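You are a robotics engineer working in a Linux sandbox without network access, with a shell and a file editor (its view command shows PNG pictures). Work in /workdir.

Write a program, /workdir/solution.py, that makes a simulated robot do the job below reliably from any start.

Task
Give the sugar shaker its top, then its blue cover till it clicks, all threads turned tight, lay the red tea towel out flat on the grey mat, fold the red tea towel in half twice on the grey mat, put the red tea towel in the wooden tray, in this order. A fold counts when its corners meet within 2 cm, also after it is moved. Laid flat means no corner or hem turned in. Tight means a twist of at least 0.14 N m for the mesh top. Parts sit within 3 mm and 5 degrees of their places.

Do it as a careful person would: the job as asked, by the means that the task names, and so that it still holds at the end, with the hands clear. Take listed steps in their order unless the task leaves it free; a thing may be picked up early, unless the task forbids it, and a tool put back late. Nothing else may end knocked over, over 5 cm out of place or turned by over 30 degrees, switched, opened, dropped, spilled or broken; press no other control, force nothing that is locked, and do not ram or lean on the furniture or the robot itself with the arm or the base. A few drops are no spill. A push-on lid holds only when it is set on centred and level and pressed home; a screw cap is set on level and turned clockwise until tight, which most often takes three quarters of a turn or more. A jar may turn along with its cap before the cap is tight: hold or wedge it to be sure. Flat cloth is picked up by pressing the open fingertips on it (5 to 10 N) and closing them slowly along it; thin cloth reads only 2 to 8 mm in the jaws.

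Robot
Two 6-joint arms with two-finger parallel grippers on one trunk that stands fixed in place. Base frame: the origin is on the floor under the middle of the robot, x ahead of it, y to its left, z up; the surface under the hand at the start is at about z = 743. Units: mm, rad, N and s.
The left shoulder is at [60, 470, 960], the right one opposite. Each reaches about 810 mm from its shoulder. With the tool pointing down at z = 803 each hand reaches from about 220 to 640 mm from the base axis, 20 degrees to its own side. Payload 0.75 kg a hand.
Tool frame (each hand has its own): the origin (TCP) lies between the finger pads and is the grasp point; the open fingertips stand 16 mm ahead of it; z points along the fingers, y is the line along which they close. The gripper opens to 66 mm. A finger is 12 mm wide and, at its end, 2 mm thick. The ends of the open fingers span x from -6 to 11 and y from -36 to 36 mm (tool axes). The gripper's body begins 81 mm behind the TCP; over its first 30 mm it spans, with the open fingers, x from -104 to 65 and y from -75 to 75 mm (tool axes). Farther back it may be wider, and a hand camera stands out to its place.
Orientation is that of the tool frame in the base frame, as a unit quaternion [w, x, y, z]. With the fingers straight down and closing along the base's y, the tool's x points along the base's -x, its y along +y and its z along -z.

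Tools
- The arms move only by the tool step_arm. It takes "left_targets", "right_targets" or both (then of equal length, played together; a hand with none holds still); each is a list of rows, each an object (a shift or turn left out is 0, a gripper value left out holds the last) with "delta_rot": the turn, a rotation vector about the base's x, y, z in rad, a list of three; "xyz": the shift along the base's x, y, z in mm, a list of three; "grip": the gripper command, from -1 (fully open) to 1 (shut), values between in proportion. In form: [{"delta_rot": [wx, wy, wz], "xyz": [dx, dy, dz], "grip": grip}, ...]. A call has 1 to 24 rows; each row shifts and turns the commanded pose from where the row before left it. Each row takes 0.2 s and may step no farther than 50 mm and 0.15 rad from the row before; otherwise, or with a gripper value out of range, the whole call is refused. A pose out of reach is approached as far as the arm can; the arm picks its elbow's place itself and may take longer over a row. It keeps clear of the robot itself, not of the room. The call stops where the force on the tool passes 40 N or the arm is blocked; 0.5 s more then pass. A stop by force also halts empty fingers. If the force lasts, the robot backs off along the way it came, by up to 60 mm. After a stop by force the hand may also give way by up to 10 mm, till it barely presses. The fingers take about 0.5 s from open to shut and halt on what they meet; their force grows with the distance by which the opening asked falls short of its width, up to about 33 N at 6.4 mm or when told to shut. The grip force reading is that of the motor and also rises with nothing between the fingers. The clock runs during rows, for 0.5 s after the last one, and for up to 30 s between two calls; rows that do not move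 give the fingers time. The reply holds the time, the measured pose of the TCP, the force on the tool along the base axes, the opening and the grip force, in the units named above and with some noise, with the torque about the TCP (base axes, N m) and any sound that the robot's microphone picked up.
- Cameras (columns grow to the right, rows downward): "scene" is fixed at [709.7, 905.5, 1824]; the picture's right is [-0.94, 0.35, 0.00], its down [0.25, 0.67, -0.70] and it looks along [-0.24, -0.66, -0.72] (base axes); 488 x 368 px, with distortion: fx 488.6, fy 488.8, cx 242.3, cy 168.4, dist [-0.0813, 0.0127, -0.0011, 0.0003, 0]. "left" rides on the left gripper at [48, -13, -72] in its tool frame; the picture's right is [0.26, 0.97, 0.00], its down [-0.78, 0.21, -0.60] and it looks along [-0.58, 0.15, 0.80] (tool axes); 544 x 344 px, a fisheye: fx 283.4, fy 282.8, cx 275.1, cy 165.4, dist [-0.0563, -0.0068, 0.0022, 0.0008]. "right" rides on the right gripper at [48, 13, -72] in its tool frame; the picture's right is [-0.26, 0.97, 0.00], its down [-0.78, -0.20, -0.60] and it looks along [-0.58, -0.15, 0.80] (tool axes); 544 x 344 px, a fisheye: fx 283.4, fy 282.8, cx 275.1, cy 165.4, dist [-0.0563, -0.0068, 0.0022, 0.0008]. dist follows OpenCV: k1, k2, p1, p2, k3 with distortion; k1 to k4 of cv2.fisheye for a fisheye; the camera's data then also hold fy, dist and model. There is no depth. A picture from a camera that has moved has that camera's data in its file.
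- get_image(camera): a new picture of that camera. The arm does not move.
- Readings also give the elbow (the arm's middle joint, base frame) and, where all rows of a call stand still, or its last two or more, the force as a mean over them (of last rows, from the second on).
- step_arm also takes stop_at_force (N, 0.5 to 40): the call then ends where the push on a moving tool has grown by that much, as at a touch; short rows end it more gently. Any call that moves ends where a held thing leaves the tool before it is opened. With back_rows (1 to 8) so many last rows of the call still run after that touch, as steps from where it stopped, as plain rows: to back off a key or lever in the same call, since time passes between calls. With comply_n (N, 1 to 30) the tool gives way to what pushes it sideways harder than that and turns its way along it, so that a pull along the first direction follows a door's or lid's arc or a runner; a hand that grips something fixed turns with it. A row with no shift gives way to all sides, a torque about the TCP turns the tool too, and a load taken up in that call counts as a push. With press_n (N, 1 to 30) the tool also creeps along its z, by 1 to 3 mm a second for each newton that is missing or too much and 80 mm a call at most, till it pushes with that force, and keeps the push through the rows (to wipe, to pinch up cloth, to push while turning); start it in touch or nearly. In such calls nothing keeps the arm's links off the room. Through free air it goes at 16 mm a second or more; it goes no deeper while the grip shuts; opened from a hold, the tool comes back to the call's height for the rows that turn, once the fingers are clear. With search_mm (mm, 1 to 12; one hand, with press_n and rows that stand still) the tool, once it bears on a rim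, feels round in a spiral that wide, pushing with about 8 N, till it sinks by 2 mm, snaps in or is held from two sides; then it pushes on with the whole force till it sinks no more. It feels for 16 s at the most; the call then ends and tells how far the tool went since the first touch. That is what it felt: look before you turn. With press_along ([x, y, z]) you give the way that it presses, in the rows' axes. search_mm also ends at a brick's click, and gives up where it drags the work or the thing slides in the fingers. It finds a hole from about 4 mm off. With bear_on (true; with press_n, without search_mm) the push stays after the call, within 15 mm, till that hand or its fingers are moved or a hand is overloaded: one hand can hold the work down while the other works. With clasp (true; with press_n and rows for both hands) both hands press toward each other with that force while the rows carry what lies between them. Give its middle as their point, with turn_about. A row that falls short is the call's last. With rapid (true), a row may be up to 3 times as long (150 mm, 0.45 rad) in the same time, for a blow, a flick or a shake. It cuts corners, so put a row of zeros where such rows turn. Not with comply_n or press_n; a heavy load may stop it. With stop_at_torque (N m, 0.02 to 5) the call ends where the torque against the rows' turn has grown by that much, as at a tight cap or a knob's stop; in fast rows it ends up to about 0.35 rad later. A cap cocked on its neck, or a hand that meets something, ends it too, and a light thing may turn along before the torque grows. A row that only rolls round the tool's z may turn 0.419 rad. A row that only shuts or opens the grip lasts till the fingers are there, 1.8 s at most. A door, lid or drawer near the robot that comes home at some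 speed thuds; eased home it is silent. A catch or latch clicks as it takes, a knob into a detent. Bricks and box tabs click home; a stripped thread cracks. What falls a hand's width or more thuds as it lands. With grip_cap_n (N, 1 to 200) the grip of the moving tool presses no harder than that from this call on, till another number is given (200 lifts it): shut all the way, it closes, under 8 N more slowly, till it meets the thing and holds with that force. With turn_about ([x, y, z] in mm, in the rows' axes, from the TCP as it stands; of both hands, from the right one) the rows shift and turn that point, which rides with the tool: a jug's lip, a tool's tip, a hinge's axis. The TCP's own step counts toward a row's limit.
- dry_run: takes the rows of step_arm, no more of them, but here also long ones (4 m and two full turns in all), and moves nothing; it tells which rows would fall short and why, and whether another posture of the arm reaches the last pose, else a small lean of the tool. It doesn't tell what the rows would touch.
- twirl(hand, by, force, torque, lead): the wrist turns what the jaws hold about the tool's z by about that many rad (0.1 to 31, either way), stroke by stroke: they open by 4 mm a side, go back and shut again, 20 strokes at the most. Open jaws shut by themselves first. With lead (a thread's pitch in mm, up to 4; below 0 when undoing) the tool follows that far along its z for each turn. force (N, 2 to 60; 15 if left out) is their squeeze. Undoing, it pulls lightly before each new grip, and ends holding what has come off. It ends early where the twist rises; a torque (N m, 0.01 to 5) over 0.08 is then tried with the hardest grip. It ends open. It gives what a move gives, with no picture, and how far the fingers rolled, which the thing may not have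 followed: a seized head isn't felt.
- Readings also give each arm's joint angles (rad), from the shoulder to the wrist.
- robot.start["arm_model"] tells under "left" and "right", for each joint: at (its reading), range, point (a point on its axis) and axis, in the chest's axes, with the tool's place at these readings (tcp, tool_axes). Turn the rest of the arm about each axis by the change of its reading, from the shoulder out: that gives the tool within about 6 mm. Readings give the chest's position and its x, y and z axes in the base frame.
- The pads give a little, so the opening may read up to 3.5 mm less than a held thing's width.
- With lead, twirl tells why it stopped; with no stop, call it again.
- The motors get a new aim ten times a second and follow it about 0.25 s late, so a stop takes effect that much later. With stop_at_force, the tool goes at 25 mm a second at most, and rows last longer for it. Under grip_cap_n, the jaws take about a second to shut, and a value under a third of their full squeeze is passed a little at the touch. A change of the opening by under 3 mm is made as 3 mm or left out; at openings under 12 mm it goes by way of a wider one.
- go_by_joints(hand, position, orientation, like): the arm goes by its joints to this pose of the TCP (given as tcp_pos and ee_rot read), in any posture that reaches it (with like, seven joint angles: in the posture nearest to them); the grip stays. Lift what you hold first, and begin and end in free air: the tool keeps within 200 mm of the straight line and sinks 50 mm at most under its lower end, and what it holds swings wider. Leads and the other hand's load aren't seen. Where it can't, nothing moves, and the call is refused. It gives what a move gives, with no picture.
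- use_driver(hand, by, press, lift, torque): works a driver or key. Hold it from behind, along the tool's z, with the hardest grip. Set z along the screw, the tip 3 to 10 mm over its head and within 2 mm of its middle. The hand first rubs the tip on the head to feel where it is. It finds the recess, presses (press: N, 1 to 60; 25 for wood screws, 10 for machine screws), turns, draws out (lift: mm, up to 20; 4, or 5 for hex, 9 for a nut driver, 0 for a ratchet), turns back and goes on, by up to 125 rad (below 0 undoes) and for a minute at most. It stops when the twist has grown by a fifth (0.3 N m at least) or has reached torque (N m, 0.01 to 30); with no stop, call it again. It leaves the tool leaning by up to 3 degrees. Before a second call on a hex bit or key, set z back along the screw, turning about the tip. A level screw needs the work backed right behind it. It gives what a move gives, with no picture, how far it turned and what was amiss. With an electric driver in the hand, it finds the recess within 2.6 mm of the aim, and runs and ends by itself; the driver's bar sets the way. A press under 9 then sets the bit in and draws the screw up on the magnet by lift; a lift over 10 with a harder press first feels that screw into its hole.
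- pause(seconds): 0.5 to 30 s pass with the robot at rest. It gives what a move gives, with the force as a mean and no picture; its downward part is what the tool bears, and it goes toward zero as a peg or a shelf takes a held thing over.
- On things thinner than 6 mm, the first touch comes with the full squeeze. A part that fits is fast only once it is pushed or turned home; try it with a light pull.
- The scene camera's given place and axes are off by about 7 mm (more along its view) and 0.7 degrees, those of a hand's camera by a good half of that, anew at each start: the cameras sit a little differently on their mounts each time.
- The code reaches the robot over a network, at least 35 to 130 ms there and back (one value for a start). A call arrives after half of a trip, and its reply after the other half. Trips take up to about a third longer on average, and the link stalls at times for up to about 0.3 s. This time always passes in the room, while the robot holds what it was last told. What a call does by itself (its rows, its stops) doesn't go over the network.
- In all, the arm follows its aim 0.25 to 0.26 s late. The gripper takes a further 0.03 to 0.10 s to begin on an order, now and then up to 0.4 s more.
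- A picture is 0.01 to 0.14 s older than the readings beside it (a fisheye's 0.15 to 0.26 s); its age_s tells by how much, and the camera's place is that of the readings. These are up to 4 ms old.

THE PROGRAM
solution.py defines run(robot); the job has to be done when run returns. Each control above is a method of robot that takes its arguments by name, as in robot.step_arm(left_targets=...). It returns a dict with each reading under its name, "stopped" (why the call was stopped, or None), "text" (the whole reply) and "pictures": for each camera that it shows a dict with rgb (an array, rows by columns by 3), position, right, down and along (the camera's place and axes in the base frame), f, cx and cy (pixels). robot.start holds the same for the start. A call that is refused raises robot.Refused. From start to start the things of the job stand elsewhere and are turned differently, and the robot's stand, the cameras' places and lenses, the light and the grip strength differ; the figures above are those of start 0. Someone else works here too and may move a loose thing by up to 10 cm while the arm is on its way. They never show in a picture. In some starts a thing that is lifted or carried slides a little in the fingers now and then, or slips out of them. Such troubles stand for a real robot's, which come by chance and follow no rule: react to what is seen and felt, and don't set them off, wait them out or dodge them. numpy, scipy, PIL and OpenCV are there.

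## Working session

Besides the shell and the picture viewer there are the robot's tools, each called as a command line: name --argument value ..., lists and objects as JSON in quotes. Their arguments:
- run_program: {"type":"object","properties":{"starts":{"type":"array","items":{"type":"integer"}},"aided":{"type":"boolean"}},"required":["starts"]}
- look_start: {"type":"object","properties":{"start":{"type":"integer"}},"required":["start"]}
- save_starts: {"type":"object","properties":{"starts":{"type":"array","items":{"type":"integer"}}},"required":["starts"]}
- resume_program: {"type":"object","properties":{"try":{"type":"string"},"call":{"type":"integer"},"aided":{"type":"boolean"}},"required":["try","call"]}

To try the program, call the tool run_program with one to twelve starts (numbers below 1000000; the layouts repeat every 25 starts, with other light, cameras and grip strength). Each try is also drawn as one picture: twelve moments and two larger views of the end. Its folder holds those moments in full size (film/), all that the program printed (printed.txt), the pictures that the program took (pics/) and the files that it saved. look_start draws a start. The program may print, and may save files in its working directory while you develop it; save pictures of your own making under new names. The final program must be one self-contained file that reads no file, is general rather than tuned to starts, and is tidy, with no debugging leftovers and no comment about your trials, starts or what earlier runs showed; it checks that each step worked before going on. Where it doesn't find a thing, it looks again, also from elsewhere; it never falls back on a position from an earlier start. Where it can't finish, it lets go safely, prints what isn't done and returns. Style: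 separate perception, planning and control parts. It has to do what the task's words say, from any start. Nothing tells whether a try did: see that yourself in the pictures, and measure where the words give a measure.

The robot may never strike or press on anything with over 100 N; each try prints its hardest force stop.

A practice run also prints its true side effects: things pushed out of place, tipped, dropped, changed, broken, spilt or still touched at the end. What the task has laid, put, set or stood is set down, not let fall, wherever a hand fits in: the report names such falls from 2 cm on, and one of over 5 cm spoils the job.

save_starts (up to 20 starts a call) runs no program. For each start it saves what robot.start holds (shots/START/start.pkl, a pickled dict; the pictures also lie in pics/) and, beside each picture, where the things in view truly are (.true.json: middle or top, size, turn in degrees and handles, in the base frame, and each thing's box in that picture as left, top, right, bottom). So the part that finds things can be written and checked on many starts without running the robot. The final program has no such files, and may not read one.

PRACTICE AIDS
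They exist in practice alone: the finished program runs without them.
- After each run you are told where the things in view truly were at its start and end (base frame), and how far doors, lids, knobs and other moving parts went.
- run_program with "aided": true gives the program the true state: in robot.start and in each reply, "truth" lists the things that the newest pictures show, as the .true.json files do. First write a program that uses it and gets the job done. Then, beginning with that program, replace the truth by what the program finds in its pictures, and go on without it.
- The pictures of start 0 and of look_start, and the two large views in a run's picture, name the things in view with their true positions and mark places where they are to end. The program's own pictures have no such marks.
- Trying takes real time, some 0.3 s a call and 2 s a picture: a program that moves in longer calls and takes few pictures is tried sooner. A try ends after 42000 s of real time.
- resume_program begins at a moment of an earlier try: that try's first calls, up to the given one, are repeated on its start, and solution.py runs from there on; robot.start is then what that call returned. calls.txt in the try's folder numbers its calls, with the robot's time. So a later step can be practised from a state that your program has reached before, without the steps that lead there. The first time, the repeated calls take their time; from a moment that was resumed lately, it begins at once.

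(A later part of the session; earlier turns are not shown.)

View /workdir/view/a.png

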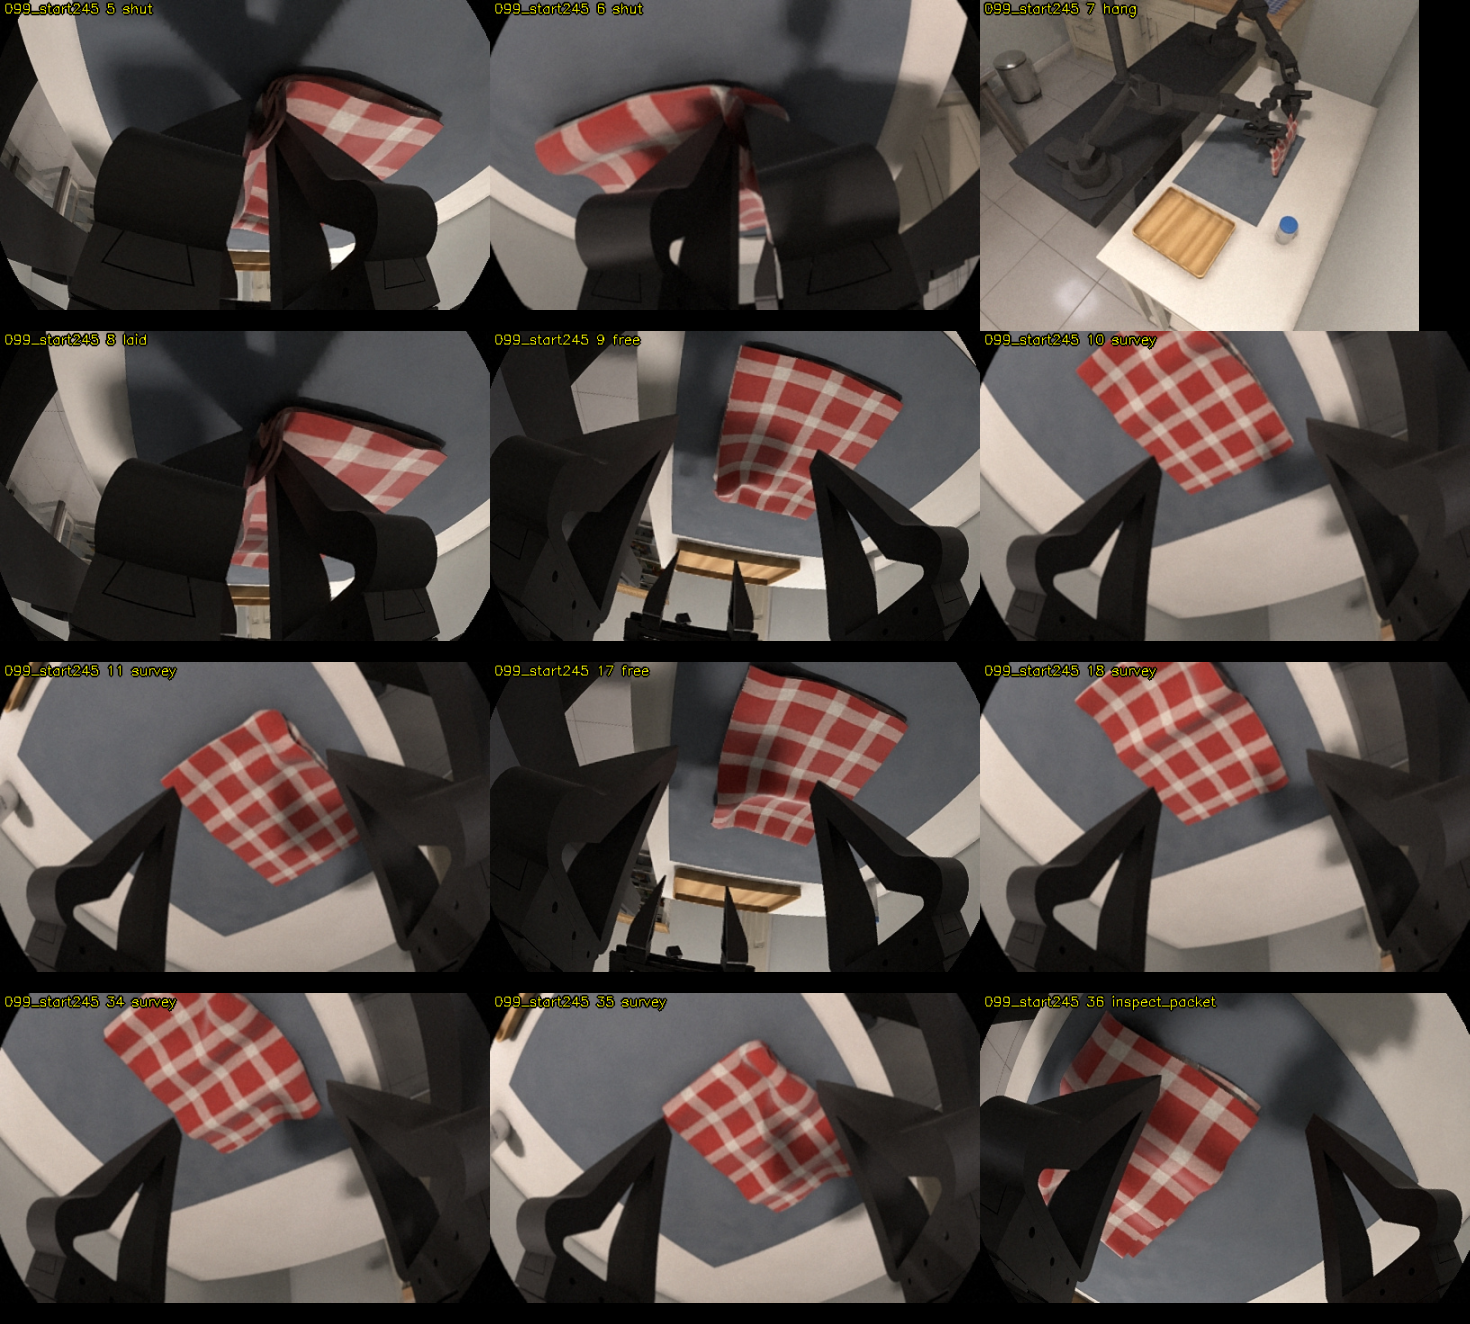

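```bash
cd /workdir && cat dev/foldstat.py dev/st.sh; ls runs | sed 's/_start.*//' | uniq -c | tail -32 | tr '\n' ';'; for r in 079 080 081 082 083 084 085 086; do cat runs/${r}_*/log.txt 2>/dev/null; done | grep -o 'PRINT.*' | sort | uniq -c | sort -rn | head -30; sed -n '/^def persist/,/^def /p' src/65_shaker.py
```

```text
import re,glob,sys,numpy as np
rows=[]
for r in sys.argv[1:]:
  for f in sorted(glob.glob(f'/workdir/runs/{r}_*/log.txt')):
    cur=None;last=None
    for l in open(f):
        if '>>' not in l: continue
        m=re.search(r'TRUE (\[\[.*?\]\])',l); c=np.array(eval(m.group(1))) if m else None
        if 'SURVEY miss' in l: last=c
        if 'FLAT' in l:
            m0=last.mean(0); order=[int(np.argmax((last-m0)[:,:2]@d)) for d in ([-1,-1],[1,-1],[1,1],[-1,1])]
            cur=[order,f.split('/')[3][:3]+'_'+f.split('start')[1].split('/')[0]]; rows.append(cur)
        elif cur is not None:
            o=cur[0]
            if 'STRIP' in l: cur.append('R'+str((c[o[0]]-c[o[1]])[:2].tolist()).replace(' ','')+' L'+str((c[o[3]]-c[o[2]])[:2].tolist()).replace(' ',''))
            elif 'SURVEY  ' in l: cur.append('| '+' '.join(str((c[k]-c[o[3]])[:2].tolist()).replace(' ','') for k in o[:3])+' s'+l.split('spread ')[1].strip())
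            elif 'GAP' in l: cur.append('g'+re.search(r'GAP (\d+)',l).group(1))
            elif 'Setback' in l: cur.append('X '+l.split('Setback: ')[1].strip()[-14:]); cur=None
            elif 'DONE' in l: cur.append('DONE')
for r in sorted(rows,key=lambda r:(r[0],r[1])): print(''.join(map(str,r[0])),*r[1:])
#!/bin/bash
cd /workdir/dev
python3 laystat.py $1; python3 foldstat.py $1; timeout 500 python3 tuckstat.py $1 2>&1 | cut -c1-700; grep -h PRINT ../runs/$1*/log.txt | sed 's/.*PRINT//' | sort | uniq -c
      1 067;      1 068;     12 069;     12 070;      1 072;      1 073;      1 074;      1 075;     12 076;      1 077;      1 078;      1 079;      1 080;      1 081;      1 082;      1 083;     12 084;     12 085;     12 086;      1 087;      1 088;      1 089;      1 090;      1 091;      1 092;      1 093;      1 094;      1 095;      1 096;      1 097;      1 098;      1 099;     30 PRINT Setback: the mesh top is not where it was
     15 PRINT Setback: the folded towel's corners do not meet
     10 PRINT Setback: the towel did not open
     10 PRINT Setback: the folded towel bulges as over a corner that is turned in
      5 PRINT Setback: the mesh top did not screw tight
      4 PRINT Setback: the towel slipped out of the fingers
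      3 PRINT Setback: the blue cover slipped out of the fingers
      2 PRINT Setback: the shaker can is not where it was
      2 PRINT Setback: the mesh top slipped out of the fingers
      2 PRINT Setback: a place is out of the left arm's reach
      2 PRINT Not done: lay out and fold the red tea towel and put it in the tray
      2 PRINT Not done: give the sugar shaker its top and its cover
      1 PRINT Stopped: the mesh top slid in the fingers
      1 PRINT Stopped: the mesh top is not where it was
      1 PRINT Setback: the mesh top slid in the fingers
      1 PRINT Setback: the hanging towel's lowest corner was missed
      1 PRINT Setback: the folded towel does not lie within the tray
      1 PRINT Setback: the fingers did not get round the shaker can
def persist(rig, step, tries, recover=put_back):
    """Runs a step, which is told how many tries have failed, until it works; a picture that defies measuring fails it too."""
    for count in range(tries):
        try:
            return step(count)
        except (Failure, ValueError, cv2.error) as failure:
            print("Setback:", failure)
            with contextlib.suppress(Failure):
                recover(rig)
            if count == tries - 1:
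                raise Failure(failure) from failure


def fetch_part(rig, parts, goal, hints=()):
```

```bash
cd /workdir && python3 dev/foldstat.py 069 076 084 085 086 | cut -c1-170; sed -n 1,429p src/65_shaker.py
```

```text
0123 069_186 R[-4,0] L[-2,2] | [4,0] [2,-1] [3,-2] s7.2 g5 | [4,-6] [-1,-4] [1,0] s10.0 g6 DONE
0123 069_187 R[-9,-9] L[-4,-5] | [8,7] [7,1] [3,5] s13.3 g3 | [5,-2] [-1,-2] [-3,0] s9.6 g10 DONE
0123 069_189 R[-5,-2] L[-6,-4] | [7,0] [9,-5] [5,4] s10.7 g12 | [0,-3] [-3,-1] [-2,2] s6.2 g5 DONE
0123 069_192 R[-6,-1] L[-7,0] | [7,-2] [7,-3] [6,0] s8.8 g4 | [4,-6] [1,-3] [0,2] s9.8 g6 DONE
0123 069_194 R[-6,-1] L[-5,-3] | [5,-2] [2,-2] [5,3] s8.1 g9 | [8,-8] [3,-7] [-1,1] s13.3 g9 DONE
0123 076_203 R[-4,0] L[-2,2] | [2,2] [1,-20] [2,-3] s22.0 g6 X t is turned in
0123 076_204 R[2,-3] L[-1,-1] X ome out square
0123 076_204 R[-2,2] L[-3,0] | [6,-5] [5,-13] [2,0] s14.5 g15 X t is turned in
0123 076_209 R[-3,-2] L[-2,-2] | [2,-1] [-1,-4] [1,2] s6.4 g6 X t is turned in
0123 076_212 R[-2,0] L[-2,1] | [11,6] [8,7] [2,-1] s14.4 g3 | [0,6] [-4,6] [0,0] s10.0 g6 DONE
0123 084_214 R[-7,-2] L[-2,-2] | [8,-6] [10,-9] [0,3] s15.7 g20 X rs do not meet
0123 084_216 R[-8,-5] L[-1,-6] | [4,9] [5,5] [1,6] s10.6 g4 X t is turned in
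0123 084_217 R[-3,1] L[-2,0] | [3,3] [1,4] [3,0] s6.2 g6 | [-5,1] [-7,2] [0,0] s8.3 g4 DONE
0123 084_219 R[-4,1] L[-4,1] | [3,-3] [4,-16] [3,-1] s16.6 g14 X t is turned in
0123 084_220 R[-3,4] L[-2,4] | [2,-2] [-1,-2] [1,-3] s7.5 g6 | [5,-5] [0,-5] [3,-1] s11.4 g6 DONE
0123 084_221 R[-3,-2] L[-2,0] | [7,1] [3,2] [2,0] s8.7 g5 | [5,-3] [-2,-2] [0,0] s7.7 g8 DONE
0123 084_223 R[-3,-1] L[-4,-2] | [10,4] [8,3] [4,1] s11.9 g3 | [2,3] [0,4] [-1,0] s6.2 g2 DONE
0123 084_224 R[-3,-3] L[-1,3] | [5,0] [2,-2] [1,-3] s13.9 g8 | [0,-1] [1,-2] [1,-2] s12.0 g4 X ithin the tray
0123 085_225 R[-4,-2] L[-6,-1] | [8,-3] [2,-5] [5,1] s9.9 g11 | [7,-3] [0,-7] [0,1] s9.7 g8 DONE
0123 085_226 R[-4,-3] L[-1,-4] | [-3,4] [-6,-7] [1,4] s13.7 g5 X t is turned in
0123 085_228 R[-3,0] L[-2,-1] | [1,-1] [-1,-15] [2,0] s15.3 g8 X t is turned in
0123 085_228 R[-3,-1] L[-4,0] | [6,1] [3,-3] [3,0] s9.3 g4
0123 085_229 R[-4,2] L[-3,3] | [7,-4] [6,-6] [2,-3] s11.4 g13 | [3,0] [1,1] [3,-1] s10.4 g4 DONE
0123 085_232 R[-5,-3] L[0,0] | [-7,-47] [-11,-64] [-1,2] s67.0 g7 X t is turned in
0123 085_234 R[-2,-4] L[-2,-4] | [10,0] [8,-6] [1,4] s12.4 g4 | [9,-3] [2,-2] [-3,0] s13.0 g10 DONE
0123 086_239 R[-4,4] L[-4,2] | [5,-4] [5,-8] [3,-1] s10.2 g10 | [5,-5] [2,-2] [1,0] s12.2 g6 DONE
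0123 086_240 R[-1,0] L[-4,3] | [7,3] [-5,7] [3,-3] s14.5 g5 | [-3,-2] [-6,-5] [2,0] s9.4 g10 DONE
0123 086_242 R[-2,-5] L[1,-3] | [-2,8] [-7,8] [-2,2] s16.2 g10 | [-3,-8] [-6,-11] [-1,-3] s17.3 g10 DONE
0123 086_243 R[-1,2] L[-3,0] | [6,-2] [0,-30] [3,0] s30.3 g6 X t is turned in
0123 086_243 R[-2,2] L[-3,1] | [5,-5] [3,-36] [3,-2] s36.9 g19 X rs do not meet
0123 086_245 R[-8,-3] L[-3,-1] | [6,-7] [5,-35] [2,1] s36.2 g17 X rs do not meet
0123 086_245 R[-3,-1] L[-20,-20] | [19,23] [14,2] [21,18] s30.4 g4 X t is turned in
0123 086_250 R[-4,1] L[0,0] | [0,1] [-5,-27] [1,-1] s28.5 g4 X t is turned in
0123 086_250 R[-2,2] L[-3,2] | [6,-6] [-5,-32] [3,-2] s33.1 g16 X rs do not meet
1032 069_188 R[-2,5] L[-2,4] | [5,-8] [-5,5] [2,-4] s16.4 g19 X rs do not meet
1032 069_191 R[0,2] L[-4,6] | [5,-4] [-2,6] [4,-5] s13.1 g13 | [16,-12] [7,-15] [5,1] s21.2 g20 X rs do not meet
1032 069_198 R[0,-1] L[3,-1] | [9,-7] [2,-4] [-2,2] s16.3 g20 X rs do not meet
1032 069_201 R[-8,4] L[-3,2] | [7,-14] [5,-2] [3,-1] s17.6 g11 | [20,-6] [12,-5] [0,0] s22.4 g20 X rs do not meet
1032 076_202 X hout the towel
1032 076_202 R[-1,4] L[-3,2] | [8,-6] [2,9] [4,-1] s16.9 g21 X rs do not meet
1032 076_202 R[-5,1] L[-3,2] | [1,-1] [-1,-1] [2,1] s6.2 g6 | [-1,-7] [2,-5] [0,1] s9.5 g4 DONE
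1032 076_206 R[-5,-3] L[2,-2] | [6,4] [0,11] [2,4] s12.1 g14 | [1,-1] [-4,-4] [-2,-1] s8.8 g8 DONE
1032 076_208 R[-5,1] L[-2,0] | [4,-26] [3,1] [1,1] s27.3 g17 X rs do not meet
1032 076_209 R[-4,-2] L[-3,-5] | [0,10] [-9,17] [3,5] s19.5 g15 | [-8,-5] [-15,-10] [-3,2] s18.3 g18 X rs do not meet
1032 076_209 R[-5,-1] L[-2,-3] | [1,9] [-9,17] [3,3] s19.3 g20 X rs do not meet
1032 076_210 R[-1,2] L[-2,3] | [0,-3] [-12,11] [2,-2] s19.3 g20 X rs do not meet
1032 076_211 R[-3,-4] L[0,-3] | [-2,3] [-4,12] [1,3] s13.6 g14 X t is turned in
1032 076_213 R[-2,-1] L[-2,2] | [2,2] [-4,8] [3,0] s11.7 g14 | [-4,-3] [-8,-6] [-1,1] s12.2 g11 DONE
1032 084_215 R[-1,2] L[-3,1] | [5,-13] [-1,1] [3,-2] s15.5 g15 X t is turned in
1032 084_218 R[-2,-1] L[-1,-1] | [5,-1] [-3,8] [2,2] s13.0 g17 X rs do not meet
1032 084_222 R[-2,-3] L[4,15] | [3,-6] [-1,6] [0,-2] s12.8 g15 | [4,-1] [-6,-4] [2,-1] s10.9 g9 DONE
1032 085_227 R[-3,0] L[-2,-1] | [6,2] [-8,13] [4,1] s17.9 g20 X rs do not meet
1032 085_230 R[-10,3] L[-2,1] | [8,-5] [-1,7] [2,-1] s15.3 g19 X rs do not meet
1032 085_231 R[-4,4] L[-3,-1] | [1,-4] [-6,6] [4,1] s13.0 g15 | [9,-8] [-2,-13] [0,0] s14.1 g12 DONE
1032 085_233 R[-3,1] L[-3,1] | [5,-3] [-4,8] [3,0] s14.4 g19 X rs do not meet
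1032 085_235 R[-3,1] L[-2,2] | [4,3] [-1,5] [2,-1] s6.8 g10 | [-4,0] [-5,-3] [1,-1] s6.3 g2 DONE
1032 085_263 R[-2,-1] L[12,17] | [4,0] [-3,5] [-13,-16] s24.6 g12 | [5,-7] [3,-11] [15,-16] s22.0 g8 DONE
1032 086_236 R[-3,-1] L[-4,0] | [0,5] [-14,16] [4,1] s22.8 g22 X rs do not meet
1032 086_236 R[-5,-3] L[-3,-3] | [2,-13] [0,8] [3,2] s23.8 g18 X rs do not meet
1032 086_243 R[-1,-3] L[-2,-2] | [-4,-2] [-14,13] [3,3] s20.9 g23 X rs do not meet
1032 086_244 R[-2,-2] L[-3,-3] | [8,-1] [0,5] [3,3] s10.4 g14 | [7,-2] [2,-7] [-1,1] s10.1 g7 DONE
1032 086_246 R[-6,2] L[-3,-1] | [2,1] [-4,7] [4,1] s10.0 g12 | [0,-4] [-6,-6] [0,2] s10.0 g11 DONE
1032 086_247 R[-4,-3] L[-2,0] | [2,2] [-4,7] [2,2] s9.8 g12 | [0,-3] [-5,-5] [-1,0] s8.5 g11 DONE
2301 076_203 R[-5,3] L[-3,2] | [-1,-1] [-5,1] [2,-2] s7.7 g4 X t is turned in
2301 084_219 R[-4,-1] L[-1,1]
2301 086_250 R[-6,-2] L[-5,-1] | [7,-3] [8,-12] [3,2] s14.9 g8 X t is turned in
2301 086_250 R[-2,0] L[-4,2] | [2,6] [-3,4] [3,-3] s9.9 g5 | [7,-11] [-6,-14] [2,-1] s15.3 g14 DONE
3210 076_202 R[-3,-4] L[-2,-3] | [-80,-80] [-8,18] [3,3] s122.6 g29 X rs do not meet
3210 076_208 R[-4,-3] L[2,2] | [0,6] [-3,9] [1,1] s11.7 g10 | [-8,-3] [-9,-3] [-1,1] s11.7 g13 DONE
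3210 076_210 R[-4,-3] L[-1,3] | [5,5] [1,6] [1,-1] s9.3 g5 | [-2,0] [-3,-2] [0,-1] s7.3 g4 DONE
3210 076_211 R[-3,-1] L[-3,1] | [-5,-4] [-25,-31] [4,-1] s41.0 g6 X t is turned in
3210 084_215 R[-6,0] L[-3,-1] | [5,-4] [0,4] [2,2] s9.6 g10
3210 084_218 R[-2,2] L[-1,4] | [3,7] [-15,17] [2,-5] s27.8 g23 X rs do not meet
3210 085_226 R[-6,-4] L[-2,-3] | [6,1] [4,4] [2,3] s7.3 g10 | [1,4] [0,3] [-2,2] s5.7 g4 DONE
3210 085_227 R[-5,-1] L[-1,-2] | [5,6] [2,10] [1,3] s10.6 g10 | [-7,3] [-9,2] [-3,1] s9.7 g3 DONE
3210 085_230 R[-5,1] L[-1,2] | [6,5] [0,11] [1,-2] s13.2 g10 | [-4,2] [-10,-1] [1,0] s11.2 g8 DONE
3210 085_233 R[-6,-1] L[-1,0] | [0,7] [-8,15] [1,1] s17.0 g15 | [-6,-5] [-12,-8] [-1,1] s14.7 g17 X rs do not meet
3210 086_236 R[-4,0] L[-1,1] | [4,3] [-6,13] [2,-1] s15.3 g15 | [-5,-2] [-12,-9] [0,1] s15.7 g16 X rs do not meet
3210 086_236 R[-2,-1] L[0,0] | [-1,-20] [-29,-46] [0,1] s55.4 g18 X rs do not meet
3210 086_243 R[-4,-2] L[3,0] | [-1,1] [-7,7] [1,3] s11.1 g3 | [5,-18] [-1,-20] [0,-4] s20.0 g15 DONE

# ======================================================================================
# Planning: finding and moving the shaker's parts
# ======================================================================================

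def carrying_height(part):
    """Low, yet so high that a part that slips falls clear of the fingers and is not dragged over."""
    return max(30.0, part.grip_depth + 15) * UP


def foot_at(rig, part, point):
    """The place of the part's foot when it stands at this point of the table or the mat."""
    local = carry(inverse(mat_frame(rig.calibration.mat)), at_height(point, 0))
    return at_height(point, part.level + (MAT_Z if np.all(np.abs(local[:2]) < MAT_SIZE / 2 + 10) else TABLE_Z))


def search_targets(rig, parts, hints):
    """Where to look for a part: the hints, what the scene camera suggests, then the rest of the table."""
    yield from hints
    retire(rig, HANDS)
    scene = rig.look("scene")
    for pair in zip(*(spot_part([scene], part, TABLE_AREA)[:2] for part in (TOP if parts[0] is CAN else parts[0], parts[0]))):
        yield from pair
    for x, y in itertools.product((660.0, 420.0), (-300.0, 300.0, -100.0, 100.0, -500.0, 500.0)):
        yield np.array([x, y, TABLE_Z])


def find_part(rig, parts, hints):
    """Looks for one of the parts; gives which it is and the place of its foot."""
    searched = []
    for target in search_targets(rig, parts, hints):
        if any(length((target - done)[:2]) < 90 for done in searched):
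            continue
        for _ in range(2):
            hand = nearest_hand(rig, target)
            if rig.arms[hand].distance(target) > 830:
                break
            searched.append(target)
            retire(rig, [other(hand)])
            rise(rig, [hand], 890.0)
            match = match_parts([look_down(rig, {hand: target}, 270.0, swing)[0] for swing in (-0.25, 0.25)], parts, target)
            if match is None:
                break
            part, target, sure = match
            if sure:
                return part, foot_at(rig, part, target)
    raise Failure(f"the {parts[0].name} was not found")


def measure_part(cameras, part, foot, spread=(4, 4, 1.5)):
    pose, score = fit_part(cameras, part, foot, spread)
    if score < GOOD_FIT:
        raise Failure(f"the {part.name} is not where it was")
    return pose


def grasp_pose(part, foot, axes):
    """The fingers on both sides of a part, their ends its grip depth below its top."""
    axes = axes[:3, :3]
    pad, lowest = axes @ [min(5.0, 0.5 + 15 * abs(axes[2, 0])), 0.0, 9.0], (axes @ [10.0, 0.0, 15.5])[2]
    return frame(at_height(foot - pad, foot[2] + part.height - part.grip_depth - lowest), axes)


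def holds_part(arm):
    return 50.0 < arm.opening < 58.0


def seat_in_hand(rig, hand, part, seat):
    """The place of a held part's foot in the tool's frame, measured anew, and its tilt."""
    if not holds_part(rig.arms[hand]):
        raise Failure(f"the {part.name} slipped out of the fingers")
    camera, tool = rig.look(hand, hide_arms=False), rig.arms[hand].pose
    pose = measure_part([camera], part, carry(tool, seat), (4, 4, 5, 0.04, 0.04))
    return carry(inverse(tool), pose[:3, 3]), np.arccos(pose[2, 2])


def close_on_part(rig, hand, part, foot, axes):
    """Centres the open fingers on the part between them and shuts them; gives its foot in the tool's frame."""
    arm = rig.arms[hand]
    foot = at_height(measure_part([rig.look(hand)], part, foot)[:3, 3], foot[2])
    if pose_gap(arm.pose, grasp_pose(part, foot, axes))[0] > 2.0:
        rig.settle({hand: grasp_pose(part, foot, axes)}, tolerance=2.0, speed=50.0)
    seat = carry(inverse(arm.pose), foot) * [1, 0, 1]
    rig.hold_still([hand], [SHUT, None])
    if not holds_part(arm):
        raise Failure(f"the fingers missed the {part.name}")
    return seat


def grip_part(rig, hand, part, foot, axes, roll=0.0):
    """Takes hold of a part after close looks; gives the place of its foot in the tool's frame."""
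    back = -axes[:3, 2]
    clear = part.grip_depth / back[2]
    rig.move({hand: shifted(grasp_pose(part, foot, axes), (clear + 70) * back)}, grip=OPEN, speed=240.0)
    if roll:
        rig.roll(hand, roll)
        axes = axes[:3, :3] @ turn(roll * UP)
    rig.move({hand: shifted(grasp_pose(part, foot, axes), (clear + 14) * back)}, speed=120.0, rest=3)
    foot = at_height(measure_part([rig.look(hand)], part, foot)[:3, 3], foot[2])
    pose = grasp_pose(part, foot, axes)
    if rig.settle({hand: shifted(pose, (clear + 8) * back)}, speed=60.0) < 7:
        rig.move({hand: pose}, speed=60.0, rest=2)
    if pose_gap(rig.arms[hand].pose, pose)[0] > 7:
        raise Failure(f"the fingers did not get round the {part.name}")
    return close_on_part(rig, hand, part, foot, axes)


def holding(axes, seat, foot):
    """The pose with these axes that brings a held part's foot to a place."""
    return frame(foot - axes[:3, :3] @ seat, axes[:3, :3])


def carry_part(rig, hand, part, route, **options):
    rig.move({hand: route}, **options)
    if not holds_part(rig.arms[hand]):
        raise Failure(f"the {part.name} slipped out of the fingers")


def release_part(rig, hand, part):
    arm = rig.arms[hand]
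    rig.hold_still([hand], [OPEN])
    back = -arm.pose[:3, 2]
    rig.move({hand: shifted(arm.pose, (part.grip_depth / back[2] + 20) * back)}, speed=100.0, rest=2)


def set_down(rig, hand, part, seat, foot):
    axes = rig.arms[hand].pose
    rig.move({hand: holding(axes, seat, foot + 8 * UP)}, speed=80.0, rest=1)
    rig.move({hand: holding(axes, seat, foot - 1.5 * UP)}, speed=40.0, rest=2)
    release_part(rig, hand, part)


def carrying_route(rig, arm, part, foot, goal):
    """Three places, round what lies beside the mat, and the tool's axes at them, with the least lean that reaches them all."""
    near, far = sorted((foot, goal), key=lambda place: place[0])
    mat = rig.calibration.mat
    corner = np.array([min(far[0], mat[0] + 160), mat[1] + SIDE[arm.hand] * 205, max(near[2], far[2])])
    if (far[1] - corner[1]) * (near[1] - corner[1]) > 0:
        corner = (near + far) / 2
    for lean in np.arange(0.0, 1.15, 0.05):
        ends = [arm.bearing(near) + SIDE[arm.hand] * 0.7 * (lean > 0.5), arm.bearing(far)]
        route = [(place, tool_pose(np.zeros(3), azimuth, lean))
                 for place, azimuth in zip((near, corner, far), np.linspace(*ends, 3))]
        if all(arm.reaches(shifted(grasp_pose(part, *station), z * UP)) for station in route for z in (0, 45)):
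            return route if near is foot else route[::-1]
    raise Failure(f"the {part.name} is out of reach")


def move_part(rig, part, foot, goal):
    """Carries a part low over the table and sets it down."""
    hand = nearest_hand(rig, max((foot, goal), key=lambda place: abs(place[1])))
    arm = rig.arms[hand]
    retire(rig, [other(hand)])
    rise(rig, [hand], 890.0)
    first, *route = carrying_route(rig, arm, part, foot, goal)
    seat = grip_part(rig, hand, part, *first)
    carry_part(rig, hand, part, shifted(arm.pose, carrying_height(part)), speed=100.0)
    carry_part(rig, hand, part, [holding(axes, seat, place + carrying_height(part)) for place, axes in route], speed=150.0, rest=3)
    set_down(rig, hand, part, seat_in_hand(rig, hand, part, seat)[0], goal)


def put_back(rig):
    """Lowers what a hand still holds onto whatever is under it, lets go and lifts the hands."""
    for arm in sorted(rig.arms.values(), key=lambda arm: (holds_part(arm), -arm.pose[2, 2])):
        if holds_part(arm) and not holds_part(rig.arms[other(arm.hand)]):
            for _ in range(3):
                before = arm.position[2]
                rig.hold_still([arm.hand], [None] * 12, press_n=5.0, press_along=[0.0, 0.0, -1.0])
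                if before - arm.position[2] < 4:
                    break
            rig.move({arm.hand: arm.pose})
        if arm.opening < FULL_OPENING - 3:
            rig.hold_still([arm.hand], [OPEN])
        if arm.position[2] < 890:
            rig.move({arm.hand: shifted(arm.pose, -60 * arm.pose[:3, 2])}, speed=100.0)
    rise(rig, HANDS, 900.0)


def stand_up(rig, cover, angle):
    """Stands the fallen shaker on the mat, or lays it there if the hand cannot get behind it; gives the place."""
    middle = cover - 38 * level_direction(angle)
    arm = rig.arms[nearest_hand(rig, middle)]
    hand, goal = arm.hand, staging_place(rig, arm.hand)
    start = tool_pose(middle, angle, -0.45)
    route = [tool_pose(goal + 53 * UP, arm.bearing(goal) - SIDE[hand] * swing, lean)
             for swing, lean in ((0.0, 0.0), (0.95, 0.2), (0.95, np.pi / 2 - 0.45))]
    if not all(arm.reaches(shifted(start, shift)) for shift in (np.zeros(3), -75 * start[:3, 2])):
        azimuth = min(angle, angle + np.pi, key=lambda azimuth: abs(wrap(azimuth - arm.bearing(middle))))
        start = arm.leaned(middle - 8 * UP, tool_pose(middle, azimuth))
        route = [tip_pose(goal + 20 * UP, turn((arm.bearing(goal) + 0.6 - azimuth) * UP) @ start[:3, :3])]
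    retire(rig, [other(hand)])
    rig.move({hand: [arm.leaned(middle + 110 * UP, axes) for axes in (upright(arm, middle), start)]}, grip=OPEN)
    rig.settle({hand: shifted(start, -55 * start[:3, 2])}, speed=100.0)
    rig.move({hand: start}, speed=60.0, rest=1)
    rig.hold_still([hand], [SHUT, None])
    for poses in (shifted(arm.pose, 45 * UP), [shifted(pose, 30 * UP) for pose in route], shifted(route[-1], 5 * UP)):
        carry_part(rig, hand, CAN, poses, speed=100.0)
    put_back(rig)
    return goal


def rescue_shaker(rig):
    """Lets go, and stands the covered shaker up again if it has fallen over near a hand."""
    put_back(rig)
    for target in [arm.position for arm in rig.arms.values() if abs(arm.position[1]) < 560]:
        for _ in range(5):
            cameras = look_twice(rig, nearest_hand(rig, target), target, 270.0)
            fallen = None if match_parts(cameras, [COVER_ON_TOP], target) else spot_fallen_shaker(cameras)
            if fallen is None:
                break
            target = stand_up(rig, *fallen)


def persist(rig, step, tries, recover=put_back):
    """Runs a step, which is told how many tries have failed, until it works; a picture that defies measuring fails it too."""
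    for count in range(tries):
        try:
            return step(count)
        except (Failure, ValueError, cv2.error) as failure:
            print("Setback:", failure)
            with contextlib.suppress(Failure):
                recover(rig)
            if count == tries - 1:
                raise Failure(failure) from failure


def fetch_part(rig, parts, goal, hints=()):
    """Finds one of the parts and stands it at the goal; gives which it is, its foot and where it was found."""
    found, hints = [], list(hints)

    def step(count):
        if count:
            hints[:0] = [arm.position for arm in rig.arms.values() if abs(arm.position[1]) < 560] + found[-1:]
        part, foot = find_part(rig, parts, hints)
        found.append(foot)
        if length((foot - goal)[:2]) > 12:
            move_part(rig, part, foot, foot_at(rig, part, goal))
            foot = foot_at(rig, part, goal)
        return part, foot, found[0]

    return persist(rig, step, 5, rescue_shaker if COVER_ON_TOP in parts else put_back)


# ======================================================================================
# Planning: assembling the shaker
# ======================================================================================

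WOUND_BACK = -2.75
TIGHT_TORQUE = 0.3
SCREWING_LIFT = 48.0
DRIFT_PER_NEWTON = 0.38


def work_place(rig):
    """A place on the mat that both hands reach from straight above."""
    return np.array([rig.calibration.mat[0] - MAT_SIZE[0] / 2 + 55, 0.0, MAT_Z])


def staging_place(rig, hand):
    mat = rig.calibration.mat
    return np.array([work_place(rig)[0] + 50, np.clip(SIDE[hand] * 150, mat[1] - 195, mat[1] + 195), MAT_Z])


def upright(arm, point):
    return tool_pose(np.zeros(3), arm.bearing(point))


def swung(arm, point):
    """The tool's axes after the whole arm has swung to a point, which leaves the wrist's roll as it is."""
    return turn((arm.bearing(point) - arm.bearing(arm.position)) * UP) @ arm.pose[:3, :3]


def return_part(rig, hand, part, seat, foot):
    """Takes a part that is held over the shaker back to where it stood."""
    arm = rig.arms[hand]
    if holds_part(arm):
        high = MAT_Z + COVER_ON_TOP.level + 40
        places = at_height(carry(arm.pose, seat), high), at_height(foot, high), foot + carrying_height(part)
        rig.move({hand: [holding(swung(arm, place), seat, place) for place in places]}, speed=150.0)


def set_on(rig, hand, part, foot, base, base_foot, roll=0.0):
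    """Takes a part from straight above and sets it centred on the base part; gives its foot in the tool's frame."""
    arm = rig.arms[hand]
    seat = grip_part(rig, hand, part, foot, upright(arm, foot), roll)
    axes, mouth = swung(arm, base_foot), base_foot + base.height * UP
    sideways = axes[:3, 1] * np.sign(axes[:3, 1] @ (foot - mouth))
    try:
        carry_part(rig, hand, part, holding(axes, seat, at_height(foot, mouth[2] + 30)), speed=150.0)
        cameras = []
        for side in (1, -1):
            carry_part(rig, hand, part, holding(axes, seat, mouth + 35 * UP + 68 * side * sideways - 8 * axes[:3, 0]),
                       speed=150.0, rest=3)
            cameras.append(rig.look(hand))
            cameras[-1].mask(carry(arm.pose, seat) + [32 * level_direction(angle) + z * UP for angle in np.arange(0, 6.2, 0.4)
                                                      for z in (-3, part.height + 3)])
        mouth = measure_part(cameras, base, base_foot, (8, 8, 1.5))[:3, 3] + base.height * UP
        carry_part(rig, hand, part, holding(axes, seat, mouth + 25 * UP), speed=120.0, rest=3)
        seat, tilt = seat_in_hand(rig, hand, part, seat)
        if tilt > 0.14 or length(seat[:2]) > 5:
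            raise Failure(f"the {part.name} slid in the fingers")
    except Failure:
        return_part(rig, hand, part, seat, foot)
        raise
    rig.settle({hand: holding(axes, seat, mouth + 8 * UP)}, tolerance=1.0, speed=60.0)
    rig.move({hand: holding(axes, seat, mouth - 4 * UP)}, speed=30.0)
    return seat


def steady_can(rig, helper, axis):
    """Takes the lifted can from the side; gives the poses by which the hand can leave again."""
    grip = frame(at_height(axis, MAT_Z + SCREWING_LIFT + 36), facing(helper, np.zeros(3), 1.5)[:3, :3])
    grip = shifted(grip, -4 * grip[:3, 2])
    ready = shifted(grip, -85 * grip[:3, 2])
    away = shifted(ready, [0, SIDE[helper] * 60, 110])
    rig.move({helper: [away, ready]}, grip=OPEN, speed=240.0)
    rig.settle({helper: shifted(grip, -50 * grip[:3, 2])}, tolerance=2.0, speed=100.0)
    rig.move({helper: grip}, speed=80.0)
    rig.hold_still([helper], [SHUT, None])
    return [ready, away]


def screwing_stroke(rig, hand, seat):
    """Takes a new hold of the top and turns it; gives its foot in the tool's frame and whether it is tight."""
    arm = rig.arms[hand]
    foot, place = carry(arm.pose, seat), arm.position
    rig.hold_still([hand], [OPEN])
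    rig.roll(hand, WOUND_BACK - arm.joints[5])
    rig.move({hand: frame(place, arm.pose[:3, :3])}, speed=50.0, rest=2)
    foot = measure_part([rig.look(hand, hide_arms=False)], TOP, foot, (3, 3, 5, 0.04, 0.04))[:3, 3]
    rig.settle({hand: grasp_pose(TOP, foot, upright(arm, foot)[:3, :3] @ turn(WOUND_BACK * UP))}, tolerance=2.0, speed=50.0)
    seat = carry(inverse(arm.pose), foot) * [1, 0, 1]
    rig.hold_still([hand], [SHUT, None])
    if not holds_part(arm):
        raise Failure("the fingers missed the mesh top")
    rig.roll(hand, -2 * WOUND_BACK, 0.15, stop_at_torque=TIGHT_TORQUE / 2)
    for _ in range(40):
        if arm.moment[2] > TIGHT_TORQUE or arm.joints[5] > -WOUND_BACK - 0.1:
            break
        rig.roll(hand, 0.03)
    return seat, arm.moment[2] > TIGHT_TORQUE


def screw_on_top(rig, base, foot, hints):
    """Starts the top on the standing can, lifts both, and turns it tight while the other hand holds the can."""
    hand, helper = "right", "left"
    arm, staging = rig.arms[hand], staging_place(rig, hand)
    if base is CAN:
        seat = set_on(rig, hand, TOP, fetch_part(rig, [TOP], staging, hints)[1], CAN, foot, WOUND_BACK)
    else:
        retire(rig, [helper])
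        seat = grip_part(rig, hand, TOP, foot, upright(arm, foot), WOUND_BACK)
    rig.hold_still([hand], [None] * 3, press_n=6.0)
    rig.roll(hand, -2 * WOUND_BACK, 0.25, press_n=6.0)
    carry_part(rig, hand, TOP, shifted(arm.pose, SCREWING_LIFT * UP), speed=80.0, rest=2)
    way_out = steady_can(rig, helper, carry(arm.pose, seat))
    caught, tight = holds_part(rig.arms[helper]), False
    for _ in range(3 * caught):
        seat, tight = screwing_stroke(rig, hand, seat)
        if tight:
            break
    rig.hold_still([helper], [OPEN])
    rig.move({helper: way_out})
    if not caught:
        return_part(rig, hand, TOP, seat, staging)
    if not tight:
        raise Failure("the mesh top did not screw tight")
    foot = foot_at(rig, TOP_ON_CAN, foot)
    set_down(rig, hand, TOP, seat_in_hand(rig, hand, TOP, seat)[0], foot)
    pose = measure_part([rig.look(hand)], TOP, foot, (4, 4, 5, 0.04, 0.04))
    if pose[2, 3] > foot[2] + 4.5:
        raise Failure("the mesh top does not sit down on the can")
    return foot_at(rig, TOP_ON_CAN, pose[:3, 3])


def press_till_click(rig, hand, foot):
    """Presses the cover's middle with two fingertips, harder and harder, till it is heard to click."""
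    arm, face = rig.arms[hand], foot + COVER.height * UP
    axes, outward = upright(arm, face), level_direction(arm.bearing(face))
    rig.settle({hand: tip_pose(face + 12 * UP, axes)}, grip=grip_for(30.0), speed=80.0)
    rig.move({hand: tip_pose(face - UP, axes)}, speed=40.0)
    for force in (10.0, 15.0, 20.0, 25.0, 30.0):
        rows = [{"xyz": (-DRIFT_PER_NEWTON * 5.0 / 2 * outward).tolist()}] * 2 + [{"xyz": [0.0, 0.0, 0.0]}] * 3
        rig.send({hand: rows}, press_n=force)
        if rig.clicked:
            break
    rig.move({hand: arm.pose})
    rig.move({hand: shifted(arm.pose, 25 * UP)}, speed=80.0)
    rig.hold_still([hand], [OPEN])


def click_on_cover(rig, base, foot):
    hand = "left"
    arm = rig.arms[hand]
    if base is TOP_ON_CAN:
        cover = fetch_part(rig, [COVER], staging_place(rig, hand))[1]
        rig.clicked = False
        seat = set_on(rig, hand, COVER, cover, TOP, foot)
    else:
        retire(rig, [other(hand)])
        rig.clicked = False
        seat = grip_part(rig, hand, COVER_ON_TOP, foot, upright(arm, foot), 1.2)
    rig.hold_still([hand], [None] * 4, press_n=8.0)
    foot = foot_at(rig, COVER_ON_TOP, carry(arm.pose, seat))
    rig.move({hand: arm.pose})
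    release_part(rig, hand, COVER)
    if not rig.clicked:
        foot = measure_part([rig.look(hand)], COVER, foot + UP, (4, 4, 5, 0.04, 0.04))[:3, 3]
        press_till_click(rig, hand, foot)
    if not rig.clicked:
        raise Failure("the blue cover did not click")
    return foot_at(rig, COVER_ON_TOP, foot)


def assemble_shaker(rig):
    """Assembles the shaker on the mat and stands it where its can was found."""
    place = work_place(rig)
    _, can, home = fetch_part(rig, [CAN], place)

    def shaker(parts, foot, count):
        """Its uppermost part and that part's foot; after a setback it is looked for and brought back."""
        return fetch_part(rig, parts, place, [place])[:2] if count else (parts[0], foot)

    try:
        top = persist(rig, lambda count: screw_on_top(rig, *shaker([CAN, TOP_ON_CAN], can, count),
                                                      [staging_place(rig, "right")] * (count > 0) + [home]), 6)
        persist(rig, lambda count: click_on_cover(rig, *shaker([TOP_ON_CAN, COVER_ON_TOP], top, count)), 6)
    finally:
        fetch_part(rig, [COVER_ON_TOP, TOP_ON_CAN, CAN], home, [place])
```

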